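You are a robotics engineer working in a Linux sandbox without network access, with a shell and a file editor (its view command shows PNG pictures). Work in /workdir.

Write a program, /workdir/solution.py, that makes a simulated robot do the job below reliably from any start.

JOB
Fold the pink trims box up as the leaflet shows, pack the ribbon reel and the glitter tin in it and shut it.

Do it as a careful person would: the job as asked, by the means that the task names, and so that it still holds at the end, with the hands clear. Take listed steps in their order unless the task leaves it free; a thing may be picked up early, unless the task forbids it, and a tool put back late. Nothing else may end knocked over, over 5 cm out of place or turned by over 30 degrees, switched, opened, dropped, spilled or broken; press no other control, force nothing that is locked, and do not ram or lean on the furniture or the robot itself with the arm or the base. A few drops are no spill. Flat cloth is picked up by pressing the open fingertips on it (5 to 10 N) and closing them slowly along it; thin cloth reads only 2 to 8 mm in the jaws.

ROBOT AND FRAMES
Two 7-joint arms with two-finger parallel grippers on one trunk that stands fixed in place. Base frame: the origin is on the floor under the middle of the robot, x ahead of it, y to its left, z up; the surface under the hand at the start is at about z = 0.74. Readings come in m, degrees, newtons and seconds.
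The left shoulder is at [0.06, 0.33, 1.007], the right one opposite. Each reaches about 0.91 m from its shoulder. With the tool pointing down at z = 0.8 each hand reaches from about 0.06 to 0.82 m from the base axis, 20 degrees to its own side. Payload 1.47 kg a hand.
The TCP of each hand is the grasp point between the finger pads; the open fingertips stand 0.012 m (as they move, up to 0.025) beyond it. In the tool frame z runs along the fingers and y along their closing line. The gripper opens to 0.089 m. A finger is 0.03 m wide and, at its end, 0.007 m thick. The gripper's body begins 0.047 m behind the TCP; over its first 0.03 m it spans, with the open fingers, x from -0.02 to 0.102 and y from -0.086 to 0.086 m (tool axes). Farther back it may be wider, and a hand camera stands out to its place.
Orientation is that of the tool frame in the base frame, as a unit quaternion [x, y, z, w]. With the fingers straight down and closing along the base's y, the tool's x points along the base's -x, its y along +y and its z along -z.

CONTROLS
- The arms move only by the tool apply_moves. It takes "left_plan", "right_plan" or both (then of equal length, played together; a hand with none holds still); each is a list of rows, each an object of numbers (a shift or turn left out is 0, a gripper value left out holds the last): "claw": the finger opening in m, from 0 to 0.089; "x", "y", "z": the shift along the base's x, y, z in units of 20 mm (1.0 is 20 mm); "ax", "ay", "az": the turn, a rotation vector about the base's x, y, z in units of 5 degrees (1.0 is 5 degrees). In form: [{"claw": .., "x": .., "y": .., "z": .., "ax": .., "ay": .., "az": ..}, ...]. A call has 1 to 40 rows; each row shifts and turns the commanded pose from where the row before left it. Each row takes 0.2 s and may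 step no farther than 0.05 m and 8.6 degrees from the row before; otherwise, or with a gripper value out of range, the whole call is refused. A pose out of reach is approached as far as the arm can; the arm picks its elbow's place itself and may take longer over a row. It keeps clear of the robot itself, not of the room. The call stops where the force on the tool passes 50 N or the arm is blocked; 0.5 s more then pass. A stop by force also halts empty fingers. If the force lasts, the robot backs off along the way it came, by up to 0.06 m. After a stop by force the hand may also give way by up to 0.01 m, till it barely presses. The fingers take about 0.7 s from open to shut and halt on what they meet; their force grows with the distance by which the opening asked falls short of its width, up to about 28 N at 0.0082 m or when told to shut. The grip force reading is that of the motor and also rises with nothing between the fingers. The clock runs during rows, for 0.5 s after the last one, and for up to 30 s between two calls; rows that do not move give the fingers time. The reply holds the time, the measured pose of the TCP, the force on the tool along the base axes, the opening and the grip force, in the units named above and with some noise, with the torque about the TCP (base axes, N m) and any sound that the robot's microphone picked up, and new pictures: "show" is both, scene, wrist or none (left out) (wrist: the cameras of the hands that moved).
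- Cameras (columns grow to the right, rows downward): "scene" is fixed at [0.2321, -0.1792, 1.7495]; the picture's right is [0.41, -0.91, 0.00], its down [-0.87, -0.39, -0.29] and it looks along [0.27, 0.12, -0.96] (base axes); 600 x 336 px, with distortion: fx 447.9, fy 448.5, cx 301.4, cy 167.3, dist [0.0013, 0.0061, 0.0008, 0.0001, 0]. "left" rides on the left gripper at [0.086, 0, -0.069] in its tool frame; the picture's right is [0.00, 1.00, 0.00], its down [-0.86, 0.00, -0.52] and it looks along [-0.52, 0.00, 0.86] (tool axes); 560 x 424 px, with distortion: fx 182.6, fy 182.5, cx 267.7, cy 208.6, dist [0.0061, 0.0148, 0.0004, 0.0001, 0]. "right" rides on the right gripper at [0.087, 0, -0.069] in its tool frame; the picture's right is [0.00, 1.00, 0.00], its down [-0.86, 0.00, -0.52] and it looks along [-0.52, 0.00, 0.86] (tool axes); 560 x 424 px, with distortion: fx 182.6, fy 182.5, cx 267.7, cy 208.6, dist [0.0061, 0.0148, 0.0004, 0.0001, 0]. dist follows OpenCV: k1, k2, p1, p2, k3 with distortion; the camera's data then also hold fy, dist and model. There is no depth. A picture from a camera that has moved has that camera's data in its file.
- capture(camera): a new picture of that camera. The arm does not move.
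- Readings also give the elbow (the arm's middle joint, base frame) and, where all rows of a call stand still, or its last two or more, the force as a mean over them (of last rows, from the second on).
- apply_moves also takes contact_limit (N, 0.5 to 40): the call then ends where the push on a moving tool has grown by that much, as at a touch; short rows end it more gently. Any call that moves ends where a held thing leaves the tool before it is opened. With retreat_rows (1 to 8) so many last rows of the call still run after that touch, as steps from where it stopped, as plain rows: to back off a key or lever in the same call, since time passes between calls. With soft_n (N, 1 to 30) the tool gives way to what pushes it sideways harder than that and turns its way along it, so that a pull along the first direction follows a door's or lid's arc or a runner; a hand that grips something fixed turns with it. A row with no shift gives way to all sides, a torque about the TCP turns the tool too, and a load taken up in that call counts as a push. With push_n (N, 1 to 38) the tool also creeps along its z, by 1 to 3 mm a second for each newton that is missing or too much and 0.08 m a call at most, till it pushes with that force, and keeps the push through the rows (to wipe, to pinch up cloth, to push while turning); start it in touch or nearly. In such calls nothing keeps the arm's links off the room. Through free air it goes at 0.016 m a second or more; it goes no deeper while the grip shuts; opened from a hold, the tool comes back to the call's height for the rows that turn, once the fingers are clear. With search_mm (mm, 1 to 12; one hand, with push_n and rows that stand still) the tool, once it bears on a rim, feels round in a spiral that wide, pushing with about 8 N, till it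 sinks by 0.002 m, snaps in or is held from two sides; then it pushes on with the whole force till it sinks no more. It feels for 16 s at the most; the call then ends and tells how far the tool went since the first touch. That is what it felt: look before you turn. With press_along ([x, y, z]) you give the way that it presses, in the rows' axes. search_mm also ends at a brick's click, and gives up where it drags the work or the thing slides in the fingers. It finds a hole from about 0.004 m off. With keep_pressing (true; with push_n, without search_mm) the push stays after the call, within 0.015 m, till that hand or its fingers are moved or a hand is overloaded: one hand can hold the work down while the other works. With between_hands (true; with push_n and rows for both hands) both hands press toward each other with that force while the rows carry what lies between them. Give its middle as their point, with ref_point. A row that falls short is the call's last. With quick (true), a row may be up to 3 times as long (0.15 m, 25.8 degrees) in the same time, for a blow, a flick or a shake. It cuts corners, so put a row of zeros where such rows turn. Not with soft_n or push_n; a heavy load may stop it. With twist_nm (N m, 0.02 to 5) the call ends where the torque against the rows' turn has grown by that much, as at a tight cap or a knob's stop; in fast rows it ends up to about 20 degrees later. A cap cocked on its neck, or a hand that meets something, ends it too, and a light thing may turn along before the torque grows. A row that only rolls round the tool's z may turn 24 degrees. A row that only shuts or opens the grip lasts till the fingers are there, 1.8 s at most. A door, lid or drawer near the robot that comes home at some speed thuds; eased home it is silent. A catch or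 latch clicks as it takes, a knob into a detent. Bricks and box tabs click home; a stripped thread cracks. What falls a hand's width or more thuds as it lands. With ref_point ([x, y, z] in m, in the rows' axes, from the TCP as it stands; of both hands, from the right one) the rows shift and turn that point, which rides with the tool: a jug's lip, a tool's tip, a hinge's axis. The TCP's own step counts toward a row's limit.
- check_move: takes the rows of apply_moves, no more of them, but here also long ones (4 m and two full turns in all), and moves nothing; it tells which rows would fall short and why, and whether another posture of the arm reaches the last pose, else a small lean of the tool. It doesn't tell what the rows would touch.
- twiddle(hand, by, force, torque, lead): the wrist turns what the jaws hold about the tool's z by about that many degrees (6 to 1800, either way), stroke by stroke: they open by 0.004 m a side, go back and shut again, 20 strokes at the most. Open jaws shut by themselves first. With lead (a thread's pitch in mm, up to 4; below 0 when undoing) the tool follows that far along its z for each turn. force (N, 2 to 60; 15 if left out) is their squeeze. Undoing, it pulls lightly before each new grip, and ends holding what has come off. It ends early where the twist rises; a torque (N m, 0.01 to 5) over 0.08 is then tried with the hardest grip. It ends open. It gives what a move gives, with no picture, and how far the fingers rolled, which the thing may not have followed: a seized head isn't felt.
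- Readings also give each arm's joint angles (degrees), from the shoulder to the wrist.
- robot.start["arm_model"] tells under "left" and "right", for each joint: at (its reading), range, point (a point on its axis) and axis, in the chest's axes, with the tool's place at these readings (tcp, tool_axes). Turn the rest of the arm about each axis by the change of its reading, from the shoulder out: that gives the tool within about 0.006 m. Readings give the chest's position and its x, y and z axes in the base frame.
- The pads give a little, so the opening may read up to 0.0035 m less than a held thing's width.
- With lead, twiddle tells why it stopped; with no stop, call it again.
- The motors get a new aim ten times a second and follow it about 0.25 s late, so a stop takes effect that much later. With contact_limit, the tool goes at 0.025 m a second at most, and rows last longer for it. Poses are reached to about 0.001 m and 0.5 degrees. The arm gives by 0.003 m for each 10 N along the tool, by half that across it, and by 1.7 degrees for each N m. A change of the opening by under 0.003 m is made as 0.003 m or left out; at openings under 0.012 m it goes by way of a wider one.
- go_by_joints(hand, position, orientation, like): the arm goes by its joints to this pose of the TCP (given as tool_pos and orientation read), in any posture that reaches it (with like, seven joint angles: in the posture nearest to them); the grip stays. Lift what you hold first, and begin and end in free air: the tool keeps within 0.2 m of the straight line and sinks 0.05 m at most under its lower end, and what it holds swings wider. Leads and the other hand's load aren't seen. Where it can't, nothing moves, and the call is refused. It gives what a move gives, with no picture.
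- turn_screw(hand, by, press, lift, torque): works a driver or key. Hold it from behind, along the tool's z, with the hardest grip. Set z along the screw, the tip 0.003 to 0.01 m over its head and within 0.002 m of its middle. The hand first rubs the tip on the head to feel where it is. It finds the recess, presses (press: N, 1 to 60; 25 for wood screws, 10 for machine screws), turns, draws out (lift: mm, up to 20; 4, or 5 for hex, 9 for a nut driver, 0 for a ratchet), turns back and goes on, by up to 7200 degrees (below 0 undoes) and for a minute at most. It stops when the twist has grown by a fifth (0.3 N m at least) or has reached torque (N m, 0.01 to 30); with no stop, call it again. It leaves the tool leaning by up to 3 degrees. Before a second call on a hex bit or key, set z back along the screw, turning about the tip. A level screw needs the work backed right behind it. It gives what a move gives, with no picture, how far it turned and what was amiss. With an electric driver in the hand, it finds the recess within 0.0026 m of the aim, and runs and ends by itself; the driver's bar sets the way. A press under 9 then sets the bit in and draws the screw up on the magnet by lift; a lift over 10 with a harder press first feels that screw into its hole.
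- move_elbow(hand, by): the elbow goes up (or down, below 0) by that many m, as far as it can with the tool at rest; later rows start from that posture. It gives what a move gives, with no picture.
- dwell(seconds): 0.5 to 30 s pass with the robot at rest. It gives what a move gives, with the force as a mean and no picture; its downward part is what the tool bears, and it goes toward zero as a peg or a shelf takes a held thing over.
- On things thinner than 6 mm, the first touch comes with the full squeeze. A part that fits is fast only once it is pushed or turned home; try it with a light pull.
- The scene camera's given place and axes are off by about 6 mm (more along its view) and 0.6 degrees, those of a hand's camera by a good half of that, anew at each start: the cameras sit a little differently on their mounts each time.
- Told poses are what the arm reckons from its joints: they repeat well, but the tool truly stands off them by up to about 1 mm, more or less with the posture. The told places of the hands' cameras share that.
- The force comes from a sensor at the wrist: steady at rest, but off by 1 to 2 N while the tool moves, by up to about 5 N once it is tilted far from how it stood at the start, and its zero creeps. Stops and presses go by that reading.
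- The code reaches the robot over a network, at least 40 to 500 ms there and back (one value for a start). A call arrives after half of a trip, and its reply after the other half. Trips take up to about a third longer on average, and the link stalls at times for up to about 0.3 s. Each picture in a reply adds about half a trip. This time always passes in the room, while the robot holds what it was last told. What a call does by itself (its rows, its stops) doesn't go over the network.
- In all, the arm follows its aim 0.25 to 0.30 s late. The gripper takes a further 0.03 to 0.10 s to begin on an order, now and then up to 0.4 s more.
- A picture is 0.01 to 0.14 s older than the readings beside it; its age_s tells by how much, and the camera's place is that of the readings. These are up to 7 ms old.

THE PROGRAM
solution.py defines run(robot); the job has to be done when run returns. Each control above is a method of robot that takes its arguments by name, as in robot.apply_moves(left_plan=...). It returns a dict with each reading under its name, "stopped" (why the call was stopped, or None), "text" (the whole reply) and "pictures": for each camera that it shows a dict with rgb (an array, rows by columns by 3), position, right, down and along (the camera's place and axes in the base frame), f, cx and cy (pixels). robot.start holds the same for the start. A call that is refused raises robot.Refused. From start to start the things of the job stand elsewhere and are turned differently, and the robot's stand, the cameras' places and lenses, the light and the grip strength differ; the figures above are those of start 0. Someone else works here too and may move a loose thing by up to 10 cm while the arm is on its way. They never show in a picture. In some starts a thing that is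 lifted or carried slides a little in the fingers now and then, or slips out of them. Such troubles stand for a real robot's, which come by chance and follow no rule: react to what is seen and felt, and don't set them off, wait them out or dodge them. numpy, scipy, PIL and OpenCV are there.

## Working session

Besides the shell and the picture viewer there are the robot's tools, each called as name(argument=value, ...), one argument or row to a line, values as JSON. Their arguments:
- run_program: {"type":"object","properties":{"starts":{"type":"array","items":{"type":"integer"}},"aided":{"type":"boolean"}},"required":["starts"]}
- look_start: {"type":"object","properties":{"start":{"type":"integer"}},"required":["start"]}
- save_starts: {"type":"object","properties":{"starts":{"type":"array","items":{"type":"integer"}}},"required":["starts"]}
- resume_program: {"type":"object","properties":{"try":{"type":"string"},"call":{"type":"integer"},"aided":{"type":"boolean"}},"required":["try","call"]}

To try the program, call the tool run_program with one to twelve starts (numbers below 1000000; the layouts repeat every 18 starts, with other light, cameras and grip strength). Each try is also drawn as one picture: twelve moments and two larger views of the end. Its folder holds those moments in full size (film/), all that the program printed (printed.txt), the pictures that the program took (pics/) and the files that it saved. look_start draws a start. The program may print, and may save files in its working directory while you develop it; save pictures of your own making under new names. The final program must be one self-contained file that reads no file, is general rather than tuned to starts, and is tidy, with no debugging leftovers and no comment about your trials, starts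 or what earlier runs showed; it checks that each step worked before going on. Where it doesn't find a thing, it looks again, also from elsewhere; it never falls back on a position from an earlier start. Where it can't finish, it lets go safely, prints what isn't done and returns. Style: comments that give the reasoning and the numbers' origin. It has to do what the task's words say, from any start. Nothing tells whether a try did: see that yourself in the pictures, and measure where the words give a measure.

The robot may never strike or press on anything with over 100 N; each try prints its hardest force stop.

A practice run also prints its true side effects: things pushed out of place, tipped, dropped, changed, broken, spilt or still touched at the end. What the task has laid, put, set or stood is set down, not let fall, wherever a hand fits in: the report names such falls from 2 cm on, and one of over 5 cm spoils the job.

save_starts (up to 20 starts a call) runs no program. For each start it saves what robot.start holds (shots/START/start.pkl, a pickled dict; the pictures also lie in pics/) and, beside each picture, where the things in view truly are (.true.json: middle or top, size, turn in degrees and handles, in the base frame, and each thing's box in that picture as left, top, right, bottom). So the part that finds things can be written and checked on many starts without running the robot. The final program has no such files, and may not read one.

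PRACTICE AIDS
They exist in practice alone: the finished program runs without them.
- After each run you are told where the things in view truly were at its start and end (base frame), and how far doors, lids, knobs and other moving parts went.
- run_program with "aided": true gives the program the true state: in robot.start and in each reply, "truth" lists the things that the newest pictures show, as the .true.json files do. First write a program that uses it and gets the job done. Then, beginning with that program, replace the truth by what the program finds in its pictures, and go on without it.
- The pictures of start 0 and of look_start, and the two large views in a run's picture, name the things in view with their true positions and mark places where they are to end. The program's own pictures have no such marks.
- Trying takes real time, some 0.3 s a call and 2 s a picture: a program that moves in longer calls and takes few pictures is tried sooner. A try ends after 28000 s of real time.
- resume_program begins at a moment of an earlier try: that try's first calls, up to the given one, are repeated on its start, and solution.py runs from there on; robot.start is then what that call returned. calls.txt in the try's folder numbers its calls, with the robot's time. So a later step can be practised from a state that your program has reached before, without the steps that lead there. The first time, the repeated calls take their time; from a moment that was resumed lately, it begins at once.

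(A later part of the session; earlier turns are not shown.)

```bash
cd /workdir; cat src/g_job.py
```

```text
from f_bench import *

# ---------------------------------------------------------------------------------------
# The leaflet's steps. A crease springs back by about half of the most that it was bent; by
# 42% if it is kept there for 5 s, and by 40% after 20 s. So panels are bent too far and kept so.

WALL_MIDDLE = -68 * V  # of the rolled front wall
CREASED = {"front wall": 50, "wall top": 56, "inner wall": 38}
ROLLED = {"front wall": 90, "wall top": 80, "inner wall": 99,
          "left side": 90, "right side": 90, "left front ear": 90, "right front ear": 90}
SHUT = {"back wall": 88, "lid": 90, "lid flap": 90, "left lid wing": 90, "right lid wing": 90,
        "left back ear": 90, "right back ear": 90}


def lever(edge, points):
    """A handicap for holding where the push on an edge would turn the box about the hold."""
    return 0.1 * np.abs(np.cross(points - edge.hinge, edge.out)[:, 2])


def edge_options(hinges, out, length, peak, extra=lambda edge: [], alone=0):
    """The ways of lifting an edge at one of several places."""
    along = np.cross(Z, out)
    edges = [Edge(np.array(hinge), out, length, a * along, c * along)
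             for hinge, a, c in product(hinges, (1, -1), (1, -1))]
    return [Option([edge.beside(-5, 0), *edge.under(5, 0)[:2],
                    *map(edge.carrying, np.linspace(30, peak, 3)), *extra(edge)], edge, 0, alone)
            for edge in edges]


class Job(Bench):
    def expect(self, name, hoped):
        self.outcomes = [{name: angle} for angle in (hoped, *range(0, hoped - 10, 10))]

    def lift(self, hand, edge, now, peak, load, overhang=0):
        """Get a finger under an edge that stands at the angle `now`, and carry it up to `peak`.
        Raised card may lean out over the edge by `overhang`."""
        first = np.degrees(np.arcsin(15 / edge.length))
        if now > first:
            start = edge.carrying(now)
            start = start._replace(p=start.p + 20 * edge.out)
            self.go(hand, [self.hover(start), start, *edge.arc(now, peak)])
            return
        self.go(hand, [edge.beside(-8 - overhang, 55)])
        if self.go(hand, [edge.beside(-8 - overhang, 8), edge.beside(-8, 8)], contact_limit=6):
            raise Miss("the finger met something on its way down")
        # The arm's reckoning is good to 1 mm, a third of the card, so the table is felt for.
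        free = self.rig.force(hand)
        for z in (0.6, -0.1, -0.8, -1.5):
            self.go(hand, [edge.beside(-6, z)])
            touch = (self.rig.force(hand) - free)[2]
            if touch > 0.8:
                z += (touch - 0.5) / 3.3  # the arm gives 1 mm for 3.3 N along the tool
                break
        else:
            z = -0.5  # this edge lies beyond the table's
        depth = 1.5 + load / 1.6  # and 1 mm for 1.6 N across it
        for _ in range(4):
            self.go(hand, [edge.beside(depth, z)])
            push = (self.rig.force(hand) - free) @ self.box.R @ edge.out
            if push > load - 1.2:
                break
            depth += (load - push) / 1.6
        else:
            raise Miss("the finger found no edge to lift")
        self.go(hand, edge.under(depth, z) + edge.arc(first, peak))

    def ease_off(self, hand, edge, peak, last):
        """Let a panel back slowly, for a sudden release undoes some of the crease."""
        self.go(hand, [edge.carrying(angle, 2) for angle in np.arange(peak - 12, last - 12, -12)])

    def fold_side(self, side):
        name, out = named(side) + " side", side * U
        holds = self.presses([(-side * u, v, CARD) for u in (0, 30) for v in (-40, 0, 40)], [{name: 90}, {name: 130}])
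        hinges = [SIDE_HINGE * out + v * V for v in (-25, 25)]
        hand, edge = self.set_up(edge_options(hinges, out, SIDE_EDGE - SIDE_HINGE, 130), holds, lever)
        self.expect(name, 77)
        self.lift(hand, edge, self.angle(name), 130, 5.5)  # beyond 135 degrees the ears jam
        self.rig.wait(12)
        self.ease_off(hand, edge, 130, 60)

    def fold_a_side(self):
        """The first side is the one nearer to the robot, unless that fails."""
        self.fold_side(-np.sign(cos(self.box.yaw)) * (-1) ** self.attempt)

    def fold_ear(self, side, end):
        """Front ears must stay short of 90 degrees, to leave room for the inner wall."""
        name = f"{named(side)} {'back' if end > 0 else 'front'} ear"
        peak = 155 if end > 0 else 142
        holds = self.pinches([side], [(-end * v, 28) for v in (15, 30)], -end * V, (20, 32, 44))
        leans = [(U, 0), *((heading(angle), 20) for angle in range(0, 360, 45))]
        works = [Option([ear_way(side, end, R, angle) for angle in (-25, 60, peak)], R, 0.4 * tilt)
                 for (toward, tilt), camera in product(leans, range(0, 360, 45))
                 for R in [lean(toward, tilt) @ upright(heading(camera))]]
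        hand, R = self.set_up(works, holds)
        self.expect(name, round(0.57 * peak))
        self.go(hand, [ear_way(side, end, R, angle) for angle in np.linspace(-25, peak, 11)])
        self.rig.wait(4)
        self.go(hand, [ear_way(side, end, R, angle) for angle in np.linspace(peak - 15, 60, 6)])

    def braces(self):
        """Holds that stand a side upright, so that the front wall stops against it."""
        return self.pinches((1, -1), [(0, 26), (18, 26)], V, (20, 32, 44), [{"front wall": 90}])

    def raise_front_wall(self):
        hinges = [u * U - WALL_HINGE * V for u in (-15, 15)]
        hand, edge = self.set_up(edge_options(hinges, -V, FRONT_EDGE - WALL_HINGE, 90), self.braces(), lever)
        self.expect("front wall", 40)
        self.lift(hand, edge, self.angle("front wall"), 90, 4)
        self.ease_off(hand, edge, 90, 30)

    def roll_inner_wall(self):
        """Over the last 20 degrees the tabs scrape along the base, which takes 20 N. That would
        push the box out of the other hand's hold, so the jaws squeeze the two walls together."""
        opening = roof_ways if self.angle("wall top") > 40 else creasing_ways
        wall = np.clip(self.angle("front wall"), 30, 85)
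        works = [Option(ways[::3], (ways, camera, slant), 0.3 * abs(slant[1]) + 0.05 * abs(slant[0]))
                 for camera, slant in product((U, -U), product((-35, 0, 35), (-12, 0, 12)))
                 for ways in [aside(opening(camera, wall) + closing_ways(camera), *slant)]]
        hand, (ways, camera, slant) = self.set_up(works, self.braces())
        self.outcomes = [ROLLED, *({"front wall": a, "wall top": b, "inner wall": c}
                                   for a, (b, c) in product((35, 50, 65), ((0, 0), (25, 8), (54, 38))))]
        if Dev.slow:  #DEV
            for way in ways:  #DEV
                self.go(hand, [way], show="wrist")  #DEV
            ways = ways[-1:]  #DEV
        self.go(hand, ways, show="wrist")
        self.squeeze_home(hand, camera, slant)

    def squeeze_home(self, hand, camera, slant=(0, 0)):
        """Squeeze the walls together, afresh if friction stalls them. Then go up and press on
        the wall's top; the tabs click home at about 8 N."""
        for _ in range(4):
            self.go(hand, aside([astride(camera, 27), astride(camera, 0, 4)], *slant))
            self.rig.shift(hand, 0, 0, rows=6, show="wrist")
            if self.rig.pose(hand).width < 3 * CARD + 4:
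                break
            self.go(hand, aside([astride(camera, 35, 4)], *slant))
        else:
            raise Miss("the inner wall did not come home")
        *over, down = aside([tips_at(WALL_MIDDLE + z * Z, upright(camera), width, 3)
                             for z, width in ((8, 30), (80, 30), (80, 0), (64, 0), (42, 0))], *slant)
        self.go(hand, over)
        self.go(hand, [down], contact_limit=14, show="wrist")

    def seat_tabs(self):
        """Only for tabs that did not click when the wall was rolled over."""
        def over(camera):
            return tips_at(WALL_MIDDLE + 10 * Z, upright(camera), 44)

        hand, camera = self.set_up([Option([over(camera)], camera) for camera in (U, -U)])
        self.outcomes = [ROLLED, CREASED]
        if self.go(hand, [over(camera)], contact_limit=5):
            raise Miss("the fingers met the wall on their way down")
        self.squeeze_home(hand, camera)

    def fold_on_lid(self, name, hinges, length, points, peak, extra=lambda edge: []):
        """Lift a panel of the lid, which is pressed down meanwhile or it would come up too."""
        holds = self.presses(points, [{name: angle} for angle in (90, 130, 170)])
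        hand, edge = self.set_up(edge_options(hinges, PANELS[name].out, length, peak, extra), holds, lever, 25)
        self.expect(name, 77)
        self.lift(hand, edge, self.angle(name), peak, 6.5)
        return hand, edge

    def fold_wing(self, side):
        """A wing that leans out at all would land on top of the side, so it is bent right over."""
        name = named(side) + " lid wing"
        hand, edge = self.fold_on_lid(
            name, [side * WING_HINGE * U + 208 * V], WING_EDGE - WING_HINGE,
            [(-side * u, v, CARD) for u in (15, 40) for v in (160, 190, 220)], 120, lambda edge: [edge.pressing(174, 5)])
        self.expect(name, 95)
        self.ease_off(hand, edge, 120, 50)
        outside = edge.pressing(35, 15)
        outside = outside._replace(p=outside.p + 14 * edge.out)
        self.go(hand, [raised(edge.carrying(45), 45), raised(outside, 50)._replace(rows=5), outside])
        self.go(hand, [*(edge.pressing(angle, 15) for angle in (60, 85, 110, 135)), edge.pressing(148),
                       edge.pressing(161, 5), edge.pressing(174, 5), raised(edge.pressing(174, 5), -3)])
        self.rig.wait(2.5)
        self.go(hand, [edge.pressing(angle) for angle in (150, 130, 110, 95, 80, 65)])

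    def fold_flap(self):
        """The flap is left leaning out: only its friction on the front wall keeps the lid shut."""
        hand, edge = self.fold_on_lid("lid flap", [FLAP_HINGE * V], FLAP_EDGE - FLAP_HINGE,
                                      [(u, v, CARD) for u in (-25, 0, 25) for v in (150, 175)], 130)
        self.rig.wait(10)
        self.ease_off(hand, edge, 130, 60)

    # -- packing

    def in_box(self, points):
        return (np.abs(self.box.from_room(points)[:, :2]) < [SIDE_HINGE - 15, WALL_HINGE - 15]).all(1)

    def packed(self):
        """Where the last survey shows things inside the box, in the box frame."""
        if not self.views:  #DEV
            self.survey()  #DEV
        spots = find_discs(self.views[-1], CARD, self.in_box)
        FOUND_DISCS('packed', spots, self.views[-1:])  #DEV
        return self.box.from_room(np.reshape(spots, (-1, 3)))

    def floor_at(self, spot):
        """The height of what a thing lies on at a spot."""
        if (np.abs(self.board.from_room(spot)[:2]) < np.add(BOARD_HALF, 20)).all():
            return BOARD_TOP
        return CARD if chart_at(self.box.from_room(spot)) else 0

    def pack(self, name):
        def unpacked(views):
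            spots = find_discs(views[-1], BOARD_TOP, lambda points: ~self.in_box(points))
            FOUND_DISCS('loose', spots, views[-1:])  #DEV
            return spots and spots[0], len(spots)

        def gripping(point, R, width):
            """The fingertips come to 3 mm above the thing's foot as they close on it."""
            return tips_at(point + 3 * Z, R, DISC_WIDTH)._replace(width=width)

        # The goal is beside the middle, or farther out if the first thing lies in the way.
        goals = np.array([(u, 2, CARD) for u in (36, -36, 56, -56)])
        goal = goals[np.minimum(gaps(goals[:, None], 0, self.packed()), DISC_WIDTH + 12).argmax()]
        spot = self.seek(name, unpacked, 1, [self.look_at_board(0)])
        floor = self.floor_at(spot)
        source = self.box.from_room(spot + floor * Z)
        wide, tight, loose = DISC_WIDTH + np.array([26, -11, 14])
        options, card = [], self.raised_card([])
        for R in map(upright, map(heading, range(0, 360, 30))):
            take, put = gripping(source, R, wide), gripping(goal, R, loose)
            gap = gaps(hand_balls(*zip(take[:3], put[:3])), HAND_RADII, card).min()
            # In the box there is most room for fingers that close from front to back.
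            options.append(Option([take, self.hover(put), put], R, 8 * abs(R[1, 0]) + max(0, 10 - 3 * gap)))
        work = self.plan(options, movable=False).work
        self.planner.withdraw(self.top())
        self.planner.enter(self.box, work)
        hand, R = work.hand, work.option.detail
        view = self.rig.view(hand)
        spots = find_discs(view, floor, lambda points: np.linalg.norm(points - spot, axis=1) < 20)
        FOUND_DISCS('close', spots, [view])  #DEV
        if not spots:
            raise Miss(f"the {name} is not where it was")
        source = self.box.from_room(spots[0] + floor * Z)
        self.go(hand, [raised(gripping(source, R, wide), 30)])
        if self.go(hand, [gripping(source, R, wide)], contact_limit=5):
            raise Miss("the fingers met something on their way down")
        self.carrying = hand
        self.rig.shift(hand, 0, tight)
        if abs(self.rig.pose(hand).width - DISC_WIDTH) > 6:
            self.rig.shift(hand, 0, wide)
            self.carrying = None
            raise Miss(f"the fingers did not close on the {name}")
        over = 16 + WALL_HEIGHT  # the walls' top is 3 mm higher, and the thing may slide in the grip
        self.go(hand, [raised(gripping(point, R, tight), over - point[2]) for point in (source, goal)], holding=True)
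        self.glance(hand)
        self.go(hand, [raised(gripping(goal, R, tight), by) for by in (over - CARD, 16)], holding=True)

    # -- shutting

    def lid_slope(self):
        return self.angle("back wall") + self.angle("lid")

    def expect_lid(self):
        self.outcomes = [SHUT, *({**SHUT, "back wall": wall, "lid": lid} for wall, lid in ((85, 84), (82, 80))),
                         *({"back wall": wall, "lid": lid, "lid flap": flap} for flap in (77, 40)
                           for wall, lid in [(0, 0), *product(range(12, 80, 12), (0, 18, 36, 54))])]

    def tuck_lid(self):
        """Swing the lid over and tuck its flap in behind the front wall."""
        wall, lid = self.angle("back wall"), self.angle("lid")
        holds = self.pinches((1, -1), [(-18, 32)], -V, (44, 49), [{"back wall": 90, "lid": a} for a in (0, 25, 40)], 36)
        works = edge_options([WALL_HINGE * V], V, FLAP_HINGE + CARD / 2 - WALL_HINGE, 90, lambda edge: [
            *(swing_way(edge.camera, 90, angle) for angle in (30, 46)), *(tuck_way(edge.camera, angle) for angle in (64, 75)),
            *(lid_way(edge.camera, angle, 112, 25) for angle in (80, 93))], alone=4)
        hand, edge = self.set_up(works, holds)
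        camera, holder = edge.camera, other(hand)
        self.expect_lid()
        if wall:
            ways = [swing_way(camera, angle, lid) for angle in np.linspace(wall, 90, 5)]
            start = ways[0]._replace(p=ways[0].p + 35 * V)
            self.go(hand, [self.hover(start), start, *ways])
        else:
            self.lift(hand, edge, 0, 90, 4, overhang=6 + 45 * cos(self.angle("lid flap")))
        self.go(hand, [swing_way(camera, 90, angle) for angle in (15, 30, 38, 46) if angle > lid - 5], show="wrist")

        # From here on the holding hand would be in the lid's way.
        self.rig.shift(holder, 0, 24)
        self.pinching = None
        self.rig.shift(holder, -70 * self.rig.pose(holder).R[:, 2])
        self.rig.shift(holder, self.box.R @ [0, -120, 40])
        self.planner.withdraw(100, keep=hand)
        views = [self.rig.view("scene"), self.rig.view(hand)]
        box, fitted, share = fit_box(views, self.box, {**self.angles, "back wall": 90, "lid": 46})
        SEEN(self, 'lid', box, fitted, share, views)  #DEV
        self.box = box

        self.go(hand, [lid_way(camera, 52, 110, 10), lid_way(camera, 58, 102, 10), *(lid_way(camera, 64, 102, 15, width, 1) for width in (80, 70, 60, 50))], show="wrist")
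        self.go(hand, [tuck_way(camera, 64)._replace(rows=5)], show="wrist")
        if self.go(hand, [tuck_way(camera, angle) for angle in (70, 75)], contact_limit=7, show="wrist"):
            raise Miss("the flap or a wing landed on a wall")
        self.go(hand, [lid_way(camera, 76, 102, 12, width, 1) for width in (45, 55, 65, 75, OPEN)], show="wrist")
        return hand, camera

    def shut_lid(self):
        """The box has no catch. The lid stays down only if it is kept there until its two
        creases have lost most of their spring, which takes about a minute."""
        if self.lid_slope() < 160:
            hand, camera = self.tuck_lid()
        else:
            hand, camera = self.set_up([Option([lid_way(camera, angle, 112, 25) for angle in (66, 92)], camera)
                                        for camera in (U, -U)], movable=False)
            self.expect_lid()
            self.go(hand, [lid_way(camera, angle, 112, 25) for angle in (66, 73)])
        if self.go(hand, [lid_way(camera, angle, 112, 25) for angle in (80, 84, 87)], contact_limit=12, show="wrist"):
            raise Miss("the lid met something on its way down")
        self.go(hand, [lid_way(camera, angle, 112, 25) for angle in (90, 93)], show="wrist")
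        self.rig.wait(75)
        self.go(hand, [lid_way(camera, angle, 112, 25, rows=6) for angle in range(90, 79, -2)], show="wrist")

    def steps(self):
        """The steps in the leaflet's order: what each is, how to see that it is done, how to do it."""
        def up(name, least):
            return lambda: self.angle(name) >= least

        sides = [(side, named(side)) for side in (1, -1)]
        steps = [("find the box", lambda: self.box, self.look_round),
                 ("fold up a side", self.raised_sides, self.fold_a_side)]
        steps += [(f"fold up the {word} side", up(f"{word} side", 60), partial(self.fold_side, side))
                  for side, word in sides]
        steps += [(f"fold in the {word} {which} ear", up(f"{word} {which} ear", 60), partial(self.fold_ear, side, end))
                  for (side, word), (end, which) in product(sides, ((-1, "front"), (1, "back")))]
        steps += [("raise the front wall", up("front wall", 25), self.raise_front_wall),
                  ("roll the inner wall over", up("inner wall", 85), self.roll_inner_wall),
                  ("press the tabs into their slots", lambda: self.rig.clicks >= 2, self.seat_tabs)]
        steps += [(f"fold up the {word} lid wing", up(f"{word} lid wing", 85), partial(self.fold_wing, side))
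                  for side, word in sides]
        steps += [("fold up the lid flap", up("lid flap", 60), self.fold_flap)]
        steps += [("pack the ribbon reel", lambda: len(self.packed()) > 0, partial(self.pack, "ribbon reel")),
                  ("pack the glitter tin", lambda: len(self.packed()) > 1, partial(self.pack, "glitter tin"))]
        return steps + [("shut the lid", lambda: self.lid_slope() > 175, self.shut_lid)]


def run(robot):
    job = Job(robot)
    job = make(Job, robot)  #DEV
    steps = job.steps()
    steps = steps[Dev.first(steps):]  #DEV
    try:
        while steps:
            job.until(*steps[0])
            steps.pop(0)
        print("The box is folded, packed and shut.")
    except (GiveUp, robot.Refused) as reason:
        print(f"Stopped: {reason}. Not done: {'; '.join(what for what, _, _ in steps)}.")
    try:
        job.let_go()
    except (Miss, robot.Refused) as reason:
        print(f"The hands could not be sent away: {reason}.")
    END(job)  #DEV
```

```bash
cd /workdir; cat src/b_sight.py; cat solution.py; cat src/devlog.py
```

```text
from b_arm import *

# ---------------------------------------------------------------------------------------
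# Pictures. Colours are taken as logarithms relative to the grey table, which rids them of
# the camera's cast and of shadows: "red" is log(R/G), "blue" is log(B/G), "light" is log G.

PINK_RED = 0.29  # the card's red


def ramp(values, zero, one):
    return np.clip((values - zero) / (one - zero), 0, 1)


class Camera:
    """What stays the same in all pictures of a camera: its lens, its colour cast, and how it
    sits on its mount (a shift in mm and a turn in degrees, both in its own axes)."""

    def __init__(self, name, picture):
        self.mount = np.zeros(6)
        self.doubt = np.repeat([7.0, 0.6] if name == "scene" else [3.5, 0.35], 3)
        self.focal = np.array([picture["f"], picture.get("fy", picture["f"])])
        self.centre = np.array([picture["cx"], picture["cy"]])
        self.size = np.array(picture["rgb"].shape[1::-1])
        lens = np.array([[self.focal[0], 0, self.centre[0]], [0, self.focal[1], self.centre[1]], [0, 0, 1]])
        self.maps = cv2.initUndistortRectifyMap(lens, np.array(picture.get("dist", np.zeros(5)), float),
                                                None, lens, tuple(self.size.tolist()), cv2.CV_32FC1)
        self.grey = None


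class View:
    def __init__(self, camera, picture, balls):
        self.camera = camera
        self.told = (np.array(picture["position"]) * 1000 - TABLE * Z,
                     Rotation.from_matrix(np.column_stack(
                         [picture[axis] for axis in ("right", "down", "along")])).as_matrix())
        rgb = cv2.remap(np.asarray(picture["rgb"], np.float32), *camera.maps, cv2.INTER_LINEAR,
                        borderMode=cv2.BORDER_REPLICATE)
        logs = np.log(cv2.GaussianBlur(rgb, (0, 0), 0.7) + 4)
        colour = np.dstack([logs[..., 0] - logs[..., 1], logs[..., 2] - logs[..., 1], logs[..., 1]])

        # On every fourth pixel: is the robot in the way, and is the working area behind it?
        pixels = np.dstack(np.meshgrid(*(np.arange(1.5, size, 4) for size in camera.size)))
        eye, rays = self.eye(), self.rays(pixels)
        apart = np.linalg.norm(balls[:, :3] - eye, axis=1)
        balls, apart = (values[apart > balls[:, 3] + 25] for values in (balls, apart))
        free = (rays @ (balls[:, :3] - eye).T < np.sqrt(apart ** 2 - (balls[:, 3] + 5) ** 2)).all(-1)
        self.free = cv2.resize(free.astype(np.uint8), tuple(camera.size.tolist()),
                               interpolation=cv2.INTER_NEAREST) > 0
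        self.free &= (np.abs(np.dstack(camera.maps) - camera.size / 2 + 0.5) < camera.size / 2 - 2).all(-1)
        self.free[[0, -1]] = self.free[:, [0, -1]] = False
        spots = eye - rays * (eye[2] / np.minimum(rays[..., 2:], -1e-3))
        ahead = free & (np.abs(spots[..., :2] - [520, -100]) < [250, 480]).all(-1)
        samples = colour[2::4, 2::4][ahead]
        if camera.grey is None:
            camera.grey = commonest_grey(samples)
        self.red, self.blue, self.light = (colour - camera.grey).transpose(2, 0, 1)
        lit = ramp(self.light, -2.0, -1.5)  # the colour of black things is only noise
        self.pink = (lit * ramp(self.red - 0.8 * np.abs(self.blue - 0.02), 0, PINK_RED - 0.02)).astype(np.float32)

    def eye(self):
        return self.told[0] + self.told[1] @ self.camera.mount[:3]

    def axes(self):
        return self.told[1] @ Rotation.from_rotvec(self.camera.mount[3:], degrees=True).as_matrix()

    def project(self, points):
        """Pixels of points; those behind the camera land far outside the picture."""
        local = (points - self.eye()) @ self.axes()
        pixels = local[..., :2] / np.maximum(local[..., 2:], 1) * self.camera.focal + self.camera.centre
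        return np.where(local[..., 2:] > 10, pixels, -1e4)

    def rays(self, pixels):
        flat = (pixels - self.camera.centre) / self.camera.focal
        rays = np.concatenate([flat, np.ones_like(flat[..., :1])], -1) @ self.axes().T
        return rays / np.linalg.norm(rays, axis=-1, keepdims=True)

    def read(self, image, pixels):
        """The image at the nearest pixels; the border stands for all that lies outside."""
        at = np.clip(pixels + 0.5, 0, self.camera.size - 1).astype(int)
        return image[at[..., 1], at[..., 0]]


def commonest_grey(colours):
    """The table's colour: the commonest one, with a handicap on red so that the card never wins."""
    colours = colours[colours[:, 2] > np.log(50)]
    counts, *edges = np.histogram2d(colours[:, 0], colours[:, 1], 80, [(-0.4, 0.4)] * 2)
    counts = cv2.GaussianBlur(counts, (0, 0), 1.5) * np.exp(-edges[0][1:, None] / 0.15)
    peak = [edge[i] + 0.005 for edge, i in zip(edges, np.unravel_index(counts.argmax(), counts.shape))]
    return np.median(colours[(np.abs(colours[:, :2] - peak) < 0.03).all(1)], 0)


# ---------------------------------------------------------------------------------------
# Finding things: a thing is where points on it have its colour and points round it do not.

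def hunt(views, colour, inside, outside, xs, ys, yaws, allowed=None):
    """The best place on a grid (of those that pass the test `allowed`), refined by halving
    the steps, and its score (-1 to 1)."""
    points = np.vstack([inside, outside])
    weights = np.concatenate([np.full(len(part), sign * 0.5 / len(part))
                              for part, sign in ((inside, 1), (outside, -1))])
    images = [np.where(view.free, 2 * colour(view) - 1, 0).astype(np.float32) for view in views]

    def scores(places):
        result = []
        for part in np.array_split(places, len(places) // 2000 + 1):
            c, s = cos(part[:, 2:]), sin(part[:, 2:])
            spots = np.dstack([part[:, :1] + c * points[:, 0] - s * points[:, 1],
                               part[:, 1:2] + s * points[:, 0] + c * points[:, 1],
                               np.tile(points[:, 2], (len(part), 1))])
            total, seen = 0, 0
            for view, image in zip(views, images):
                pixels = view.project(spots)
                total = total + view.read(image, pixels) @ weights
                seen = seen + view.read(view.free, pixels) @ np.abs(weights)
            # Views that show nothing of a place neither count for it nor against it.
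            result.append(total / np.maximum(seen, 0.8))
        return np.concatenate(result)

    places = np.array(list(product(xs, ys, yaws)), float)
    if allowed:
        places = places[allowed(places * [1, 1, 0])]
        if not len(places):
            return None, -1
    step = np.array([axis[1] - axis[0] if len(axis) > 1 else 0 for axis in (xs, ys, yaws)], float)
    around = np.array(list(product((0, -1, 1), repeat=3)))
    for _ in range(5):
        step /= 2
        best = places[np.argsort(-scores(places))[:24]]
        places = np.unique((best[:, None] + around * step).reshape(-1, 3), axis=0)
    final = scores(places)
    return Place(*places[final >= final.max() - 0.005].mean(0)), final.max()


def rectangle(half_x, half_y, spacing, z=0.0):
    rim = along_outline([(-half_x, -half_y), (half_x, -half_y), (half_x, half_y), (-half_x, half_y)], spacing)
    return np.column_stack([rim, np.full(len(rim), z)])


def ring(radius, z, count=16):
    return np.array([radius * heading(angle) + z * Z for angle in np.arange(count) * 360 / count])


def panel_chart():
    """The flat blank at one pixel a mm, each panel drawn with its number."""
    chart = np.zeros((640, 320), np.uint8)
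    for number, panel in enumerate(PANELS.values(), 1):
        cv2.fillPoly(chart, [np.round((np.array(panel.outline) + [160, 320]) * 16).astype(np.int32)],
                     number, shift=4)
    return chart


CHART = panel_chart()


def chart_at(points):
    at = np.clip(points[..., :2] + [160.5, 320.5], 0, [319, 639]).astype(int)
    return CHART[at[..., 1], at[..., 0]]


def covered(view, pixels, place, angles):
    """Which of the pixels are pink, if the box lies and is folded so: those where the nearest
    card shows its face, for its cut edges are not pink."""
    eye, rays = place.from_room(view.eye()), view.rays(pixels) @ place.R
    pink, nearest = np.zeros(pixels.shape[:-1], bool), np.full(pixels.shape[:-1], np.inf)
    groups = {}
    for number, (R, shift) in enumerate(fold(angles).values(), 1):
        groups.setdefault(id(R), (R, shift, []))[2].append(number)
    for R, shift, numbers in groups.values():
        origin, directions = (eye - shift) @ R, rays @ R
        face = CARD * (origin[2] > CARD / 2)
        for depth in np.linspace(0, CARD, 4):
            way = (depth - origin[2]) / (directions[..., 2] + 1e-9)
            hit = (way > 0) & (way < nearest) & np.isin(chart_at(origin + way[..., None] * directions), numbers)
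            pink[hit], nearest[hit] = depth == face, way[hit]
    return pink


def find_box(views, angles):
    """The box's rough place, wherever it may lie."""
    grid = np.array([(u, v, CARD) for u in range(-132, 133, 24) for v in range(-175, 300, 26)], float)
    frames = [None, *fold(angles).values()]
    inside = np.array([frames[number][0] @ point + frames[number][1]
                       for point, number in zip(grid, chart_at(grid)) if number])
    around = np.array([(u, v, 0) for u in range(-180, 181, 15) for v in range(-215, 340, 15)], float)
    rim = card_points(angles)
    gap = gaps(around[:, None], 0, np.vstack([rim, inside]) * [1, 1, 0], 0)
    outside = around[(gap > 20) & (gap < 35)]
    return hunt(views, lambda view: view.pink, inside[::2], outside[::2],
                np.arange(200, 860, 30), np.arange(-550, 400, 30), np.arange(0, 360, 12))


LEAFLET_RISE, LEAFLET_HALF = np.array([193.0, 0, 265]), 210.0
BOARD_HALF, BOARD_TOP = (45.0, 90.0), 6.0
# The reel is 52 mm across and 18 high, the tin 48 and 17. Glare can turn either top white,
# so both are looked for as one kind of disc.
DISC_WIDTH, DISC_HEIGHT = 50.0, 18.0


def find_leaflet(views):
    """The middle of the leaflet's foot; its x points away from the robot. The paper is lighter
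    and yellower than the table. Pink, which is both on it and before it, counts for neither."""
    def paper(view):
        return 0.5 * view.pink + (1 - view.pink) * ramp(view.light - 2.5 * view.blue, 0.15, 0.45)

    def border(margin):
        edge = LEAFLET_HALF + margin
        foot = [(-margin, y, 0) if margin > 0 else -margin * unit(LEAFLET_RISE) + y * V
                for y in np.linspace(-edge, edge, 14)]
        return np.array(foot + [t * LEAFLET_RISE + y * V for t in np.linspace(0.1, 0.6, 6) for y in (-edge, edge)])

    return hunt(views, paper, np.vstack([border(-8), border(-25)]), np.vstack([border(8), border(25)]),
                np.arange(480, 1000, 18), np.arange(-520, 400, 24), np.arange(-28, 29, 7))


def find_board(views):
    """The wooden board on which the reel and the tin lie."""
    x, y = BOARD_HALF
    return hunt(views, lambda view: ramp(np.abs(view.blue), 0.06, 0.18),
                np.vstack([rectangle(x - m, y - m, 30, BOARD_TOP) for m in (5, 16)]),
                np.vstack([rectangle(x + m, y + m, 40) for m in (7, 18)]),
                np.arange(200, 860, 16), np.arange(-600, 560, 16), np.arange(0, 180, 18))


def disc_colour(view):
    """The reel's purple, the tin's gold rim (blue -0.55, where wood has -0.3), its cream label, or glare."""
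    pale = np.maximum(ramp(view.blue, -0.03, -0.09), ramp(view.light, 0.2, 0.35)) * ramp(view.red, 0.15, 0.09)
    return np.maximum.reduce([ramp(view.blue, 0.06, 0.2), ramp(view.blue, -0.34, -0.46), pale])


def find_discs(view, floor, allowed):
    """The middles of up to two discs that lie at the height `floor`, at places that pass the
    test `allowed`. The bluer one, which is the reel, comes first."""
    top = np.vstack([ring(radius, floor + DISC_HEIGHT, count) for radius, count in ((21, 16), (15, 8), (8, 4))])
    around = np.vstack([ring(radius, floor + DISC_HEIGHT / 2) for radius in (33, 39)])
    spots = []

    def free(points):
        # More than 45 degrees from straight down, the picture shows the room beyond the table.
        below = np.linalg.norm(points - view.eye() * [1, 1, 0], axis=1) < view.eye()[2]
        return below & allowed(points) & (gaps(points[:, None], 0, spots) > DISC_WIDTH - 8)

    for _ in range(2):
        place, score = hunt([view], disc_colour, top, around, np.arange(180, 860, 8), np.arange(-600, 560, 8), [0], free)
        DISCLOG(place, score)  #DEV
        if score > 0.58:
            spots.append(np.array([place.x, place.y, 0]))
    return sorted(spots, key=lambda spot: -view.read(view.blue, view.project(top + spot)).mean())


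# ---------------------------------------------------------------------------------------
# Measuring the box: its model's outline is fitted to the edges between pink and not pink.

def rim_points(spacing=7):
    """Points along the panels' rims: panel, place on the flat blank, and way along the rim."""
    numbers, points, ways = [], [], []
    for number, panel in enumerate(PANELS.values()):
        corners = np.column_stack([panel.outline, np.zeros(len(panel.outline))])
        sense = np.sign(np.cross(corners, np.roll(corners, -1, 0))[:, 2].sum())
        for a, b in zip(corners, np.roll(corners, -1, 0)):
            count = int(np.linalg.norm(b - a) / spacing)
            for part in (np.arange(count) + 0.5) / max(count, 1):
                numbers.append(number)
                points.append(a + (b - a) * part)
                ways.append(sense * unit(b - a))
    return np.array(numbers), np.array(points), np.array(ways)


RIM_PANELS, RIM_POINTS, RIM_WAYS = rim_points()


def folded(points, panels, place, angles):
    """Points of the flat blank, each on the panel with the given index, in the room."""
    R, shift = map(np.array, zip(*fold(angles).values()))
    return place.to_room(np.einsum("nij,...nj->...ni", R[panels], points) + shift[panels])


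def outline_edges(view, place, angles, reach):
    """The rim points that should lie on the outline, and how far from each, within `reach`
    pixels along the normal, the outline really is (NaN where there is none)."""
    probes = RIM_POINTS + np.array([0 * RIM_WAYS, CARD * Z + 0 * RIM_WAYS, RIM_WAYS, np.cross(Z, RIM_WAYS)])
    probes = folded(probes, RIM_PANELS, place, angles)
    lower, upper, ahead, inward = view.project(probes)
    normals = (ahead - lower)[:, ::-1] * [1, -1]
    normals /= np.linalg.norm(normals, axis=1, keepdims=True) + 1e-9
    normals *= np.where(((inward - lower) * normals).sum(1) > 0, -1, 1)[:, None]
    top = ((probes[1] - probes[0]) * (view.eye() - probes[0])).sum(1) > 0  # which face is seen
    pixels = np.where(top[:, None], upper, lower)

    def across(distances, chosen):
        return pixels[chosen, None] + np.array(distances)[:, None] * normals[chosen, None]

    chosen = np.flatnonzero(view.read(view.free, across([-reach - 2, 0, reach + 2], slice(None))).all(1))
    chosen = chosen[(covered(view, across([-4, -2, 2, 4], chosen), place, angles) == [1, 1, 0, 0]).all(1)]
    misses = np.zeros(0)
    if len(chosen):
        distances = np.arange(-reach - 3, reach + 3.1, 0.5)
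        profiles = cv2.remap(view.pink, across(distances, chosen).astype(np.float32), None, cv2.INTER_LINEAR)
        windows = np.lib.stride_tricks.sliding_window_view(profiles, 13, axis=1)
        drops = windows[..., :4].mean(-1) - windows[..., -4:].mean(-1)
        rows, best = np.arange(len(chosen)), (drops + 0.2 * (windows[..., 4] - windows[..., 8])).argmax(1)
        # The area under the profile tells where the step lies, to a fraction of a pixel.
        window, drop = windows[rows, best], drops[rows, best]
        share = (window[:, 2:-2].mean(1) - window[:, -4:].mean(1)) / np.maximum(drop, 0.1)
        misses = np.where(drop > 0.45, distances[best + 6] + 4.5 * (share - 0.5), np.nan)
    points = RIM_POINTS[chosen] + np.outer(top[chosen], CARD * Z)
    return points, RIM_PANELS[chosen], normals[chosen], misses


def fit_box(views, place, angles, cameras=(), reaches=(9, 6, 4, 3, 3)):
    """Refine the box's place, the angles of its raised panels and the mounts of `cameras`.
    Also tells what share of the expected outline was found."""
    names = [name for name, angle in angles.items() if angle]
    start = np.concatenate([place, [angles[name] for name in names], *[0 * c.mount for c in cameras]])
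    doubt = np.concatenate([[20, 20, 8], np.full(len(names), 5.0), *[c.doubt for c in cameras]])
    values = np.concatenate([start[:3 + len(names)], *[camera.mount for camera in cameras]])

    def unpack(values):
        for camera, mount in zip(cameras, values[3 + len(names):].reshape(-1, 6)):
            camera.mount = mount
        return Place(*values[:3]), dict(zip(names, values[3:]))

    for reach in reaches:
        edges = [outline_edges(view, *unpack(values), reach) for view in views]
        misses = np.concatenate([edge[3] for edge in edges])

        def positions(values):
            state = unpack(values)
            return np.concatenate([(view.project(folded(points, panels, *state)) * normals).sum(1)
                                   for view, (points, panels, normals, _) in zip(views, edges)])

        found, now = np.isfinite(misses), positions(values)
        slopes = np.column_stack([(positions(values + 0.01 * nudge) - now)[found] / 0.01
                                  for nudge in np.eye(len(values))])
        step = np.zeros(len(values))
        for _ in range(6):
            # Neighbouring edge points err alike, so each counts as good to 1.5 pixels only.
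            weights = 1 / 1.5 ** 2 / (1 + ((misses[found] - slopes @ step) / (0.25 * reach)) ** 2)
            step = np.linalg.solve(slopes.T * weights @ slopes + np.diag(doubt ** -2),
                                   slopes.T * weights @ misses[found] + (start - values) / doubt ** 2)
        values = values + step
    FITLOG(locals())
    return *unpack(values), ((np.abs(misses[found] - slopes @ step) < 1.5).sum() + 3) / (len(misses) + 4)


def likeliest(views, place, angles, states):
    """Of several ways in which some panels may stand, the one whose silhouette matches best.
    The first is the one expected, and wins where the pictures cannot tell."""
    if len(states) == 1:
        return states[0]
    scores = np.zeros(len(states))
    names = [name for name, frames in zip(PANELS, zip(*(fold({**angles, **state}).values() for state in states)))
             if any(not np.allclose(R, frames[0][0]) for R, _ in frames)]
    moving = np.isin(RIM_PANELS, [list(PANELS).index(name) for name in names])
    swept = np.vstack([folded(RIM_POINTS[moving], RIM_PANELS[moving], place, {**angles, **state}) for state in states])
    for view in views:
        corners = np.clip(view.project(swept), 0, view.camera.size)
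        pixels = np.array(list(product(*map(np.arange, corners.min(0), corners.max(0), (2, 2))))).reshape(-1, 2)
        evidence = view.read(view.free, pixels) * (2 * view.read(view.pink, pixels) - 1)
        scores += [evidence @ covered(view, pixels, place, {**angles, **state}) for state in states]
    STATELOG(states, scores)  #DEV
    scores[0] += 5
    return states[scores.argmax()]

#DEV
LAST={}
def FITLOG(l): LAST.update(l)
def STATELOG(states,scores): LAST['states']=states; LAST['scores']=scores.copy()
DISCS=[]
def DISCLOG(place,score): DISCS.append((place,score))
import sys; sys.path.insert(0,'/workdir/src')
from g_job import *
Dev.tries=4
import time,pickle,json,os
from e_moves import *
PIV={'':(0,0),'left side':(-91.5,0),'right side':(91.5,0),'back wall':(0,71.5),'front wall':(0,-71.5),'inside':(0,2),'lid':(0,124.8),'lid flap':(0,257.8),'wall top':(0,-124.3),'inner wall':(0,-131.5)}
def tplace(T):
    A=[];B=[]
    for n,p in PIV.items():
        if n in T:
            q=T[n]; c=q.get('pivot') or q.get('centre') or q.get('top')
            if abs(p[1])>100 and c[2]>0.743: continue
            A.append(p); B.append(np.array(c[:2])*1000)
    if len(A)<3:
        q=T.get(''); return q and Place(q['centre'][0]*1000,q['centre'][1]*1000,q['yaw'])
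    A=np.array(A)@[1,1j]; B=np.array(B)@[1,1j]
    th=np.angle(((B-B.mean())*(A-A.mean()).conj()).sum()); o=B.mean()-np.exp(1j*th)*A.mean()
    return Place(o.real,o.imag,np.degrees(th))
def tdict(*ts): return {q['name'].replace('pink trims box','').strip():q for t in ts for q in (t or [])}
T0=time.time()
def SEEN(job,what,box,fitted,share,views):
    T=tdict(*[getattr(v,'truth',None) for v in views]); B=tplace(T)
    ab=lambda n:''.join(w[0] for w in n.split()).upper() if ' ' in n else n
    o='%s %.0f %.0f %.1f share %.2f/%d'%(what,*box,share,len(LAST['misses']))
    if B: o+=' err%s %.1f'%(B.from_room([box.x,box.y,0])[:2],wrap(box.yaw-B.yaw))
    if what!='glance': o+=' | '+' '.join('%s=%s/%s'%(ab(n),'%.0f'%fitted[n] if n in fitted else '-','%.0f'%T[n]['now'] if n in T and 'now' in T[n] else '?') for n in PANELS if n in fitted or abs(T.get(n,{}).get('now',0))>1.5)
    if what=='survey' and job.outcomes:
        i=np.argsort(-LAST['scores'])[:3]; o+=' | best '+' '.join('%s:%.0f'%('/'.join('%d'%a for a in LAST['states'][k].values()),LAST['scores'][k]-LAST['scores'][0]) for k in i)
    SAY(o)
    if Dev.keep: keep(job,what,views)
def PLANNED(job,plan):
    work,hold,spare=plan
    if not work: return SAY('plan none')
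    d=work.option.detail
    o='plan %s %s score %.0f spare %.0f'%(work.hand,('hinge%s along%s cam%s'%(d.hinge[:2],d.along[:2],d.camera[:2]) if isinstance(d,Edge) else ''),job.planner.score,spare)
    if hold: w=hold.option.ways[-1]; o+=' hold %s z%s x%s'%(hold.option.detail.point,(w.R[:,2]*100).round(),(w.R[:,0]*100).round())
    SAY(o)
def FOUND(what,place,score,views):
    if what.split()[0] in('ribbon','glitter'): return
    T=tdict(*[getattr(v,'truth',None) for v in views]); q=[q for n,q in T.items() if n and what in n]
    o='found %s %s %.2f'%(what,np.array(place),score)
    if q and what not in('box','leaflet'): q=q[0]; o+=' err %s true z %.0f tilt %s'%(np.array(place[:2])-np.array(q['centre'][:2])*1000,q['centre'][2]*1000-740,q.get('tilt'))
    SAY(o)
def disc_text(spots,T):
    o=''
    for place,score in DISCS[-2:]:
        if place is None: continue
        near=[(np.linalg.norm(np.array(T[n]['centre'][:2])*1000-place[:2]),n) for n in('ribbon reel','glitter tin') if n in T]
        e,n=min(near) if near else (999,'? ?')
        o+=' %.2f:%s'%(score,'%s~%.1f'%(n.split()[1],e) if e<25 else 'NONE(%d,%d)'%place[:2])
    if len(spots)==2 and 'ribbon reel' in T and np.linalg.norm(np.array(T['ribbon reel']['centre'][:2])*1000-spots[0][:2])>25: o+=' ORDER'
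    DISCS.clear(); return o
def FOUND_DISCS(what,spots,views):
    SAY('discs',what,len(spots),disc_text(spots,tdict(*[getattr(v,'truth',None) for v in views])))
    if Dev.keep: keep(Dev.job,'discs_'+what,views)
def END(job):
    SAY('===== end real %.0f sim %.0f'%(time.time()-T0,job.rig.reading['time']))
def keep(job,what,views):
    os.makedirs('seen',exist_ok=True)
    pickle.dump(dict(what=what,box=job.box and tuple(job.box),angles=dict(job.angles),outcomes=job.outcomes,pinching=job.pinching,views=[v.raw for v in views],cams={n:(c.mount,c.grey) for n,c in job.rig.cameras.items()}),open('seen/%03d_%s.pkl'%(Dev.n,what),'wb'))
Dev.step=None; Dev.resume=None
Dev.first=lambda steps:[w for w,_,_ in steps].index(Dev.step) if Dev.step else 0
def STEP(job,what):
    SAY('=====',what,job.attempt,'real %.0f sim %.0f'%(time.time()-T0,job.rig.reading['time']))
    save(job,what)
    if Dev.stop and Dev.stop in what or job.attempt>=Dev.tries: raise GiveUp('dev stop')
def save(job,what):
    os.makedirs('state',exist_ok=True)
    st={k:v for k,v in vars(job).items() if k not in('rig','planner','room','views')}
    pickle.dump(dict(step=what,job=st,room=vars(job.room),out=job.planner.out,aim=job.rig.aim,clicks=job.rig.clicks,cams={n:(c.mount,c.grey) for n,c in job.rig.cameras.items()},reading={k:v for k,v in job.rig.reading.items() if k not in('pictures','truth')},model=Dev.model),open('state/%03d.pkl'%Dev.n,'wb'))
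Dev.slow=False; Dev.tries=9; Dev.keep=True; Dev.scan=False; Dev.stop=None; Dev.model=None
class Spy:
    """counts calls, remembers truth"""
    def __init__(s,robot,state=None):
        s._r=robot; s.Refused=robot.Refused; s.start=dict(robot.start)
        if state: s.start={**state['reading'],**state['model']}
        Dev.model={k:s.start[k] for k in('arm_model','chest axes','chest position')}
    def __getattr__(s,n):
        f=getattr(s._r,n)
        def g(**k):
            Dev.n+=1
            r=f(**k)
            if r.get('pictures'): Dev.new=tdict(r.get('truth')); Dev.last=r
            return r
        return g
_view=Rig.view
def view(self,name,picture=None):
    picture=picture or self.robot.capture(camera=name)['pictures'][name]
    if name not in self.cameras and name in getattr(Dev,'cams',{}):
        c=self.cameras[name]=Camera(name,picture); c.mount,c.grey=Dev.cams[name]
    v=_view(self,name,picture); v.truth=Dev.last.get('truth'); v.name=name
    p=dict(picture); p['png']=cv2.imencode('.png',p.pop('rgb'))[1]
    v.raw=dict(cam=name,pic=p,truth=v.truth,balls=np.vstack([np.column_stack([self.arms[h].balls(self.joints(h),self.pose(h).width)[0],ARM_RADII]) for h in HANDS]))
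    return v
Rig.view=view
def make(Job,robot):
    import glob
    if isinstance(Dev.resume,str):
        fs=[f for f in glob.glob('/workdir/runs/%s*/state/*.pkl'%Dev.resume) for r in [pickle.load(open(f,'rb'))['reading']] if abs(r['time']-robot.start['time'])<40 and np.abs(np.subtract(r['right_joint angles']+r['left_joint angles'],robot.start['right_joint angles']+robot.start['left_joint angles'])).max()<1]
        f=min(fs,key=lambda f:abs(pickle.load(open(f,'rb'))['reading']['time']-robot.start['time'])); Dev.resume=f.split('/')[3],int(f[-7:-4])
    run,call=Dev.resume or (None,0)
    st=pickle.load(open(glob.glob('/workdir/runs/%s/state/%03d.pkl'%(run,call))[0],'rb')) if run else None
    Dev.n=call; job=Dev.job=Job(Spy(robot,st))
    if st:
        vars(job).update(st['job']); vars(job.room).update(st['room']); job.planner.out=st['out']; job.rig.aim=st['aim']; job.rig.clicks=st['clicks']; Dev.cams=st['cams']; Dev.step=st['step'].replace('crease the inner wall','roll the inner wall over')
    return job
```

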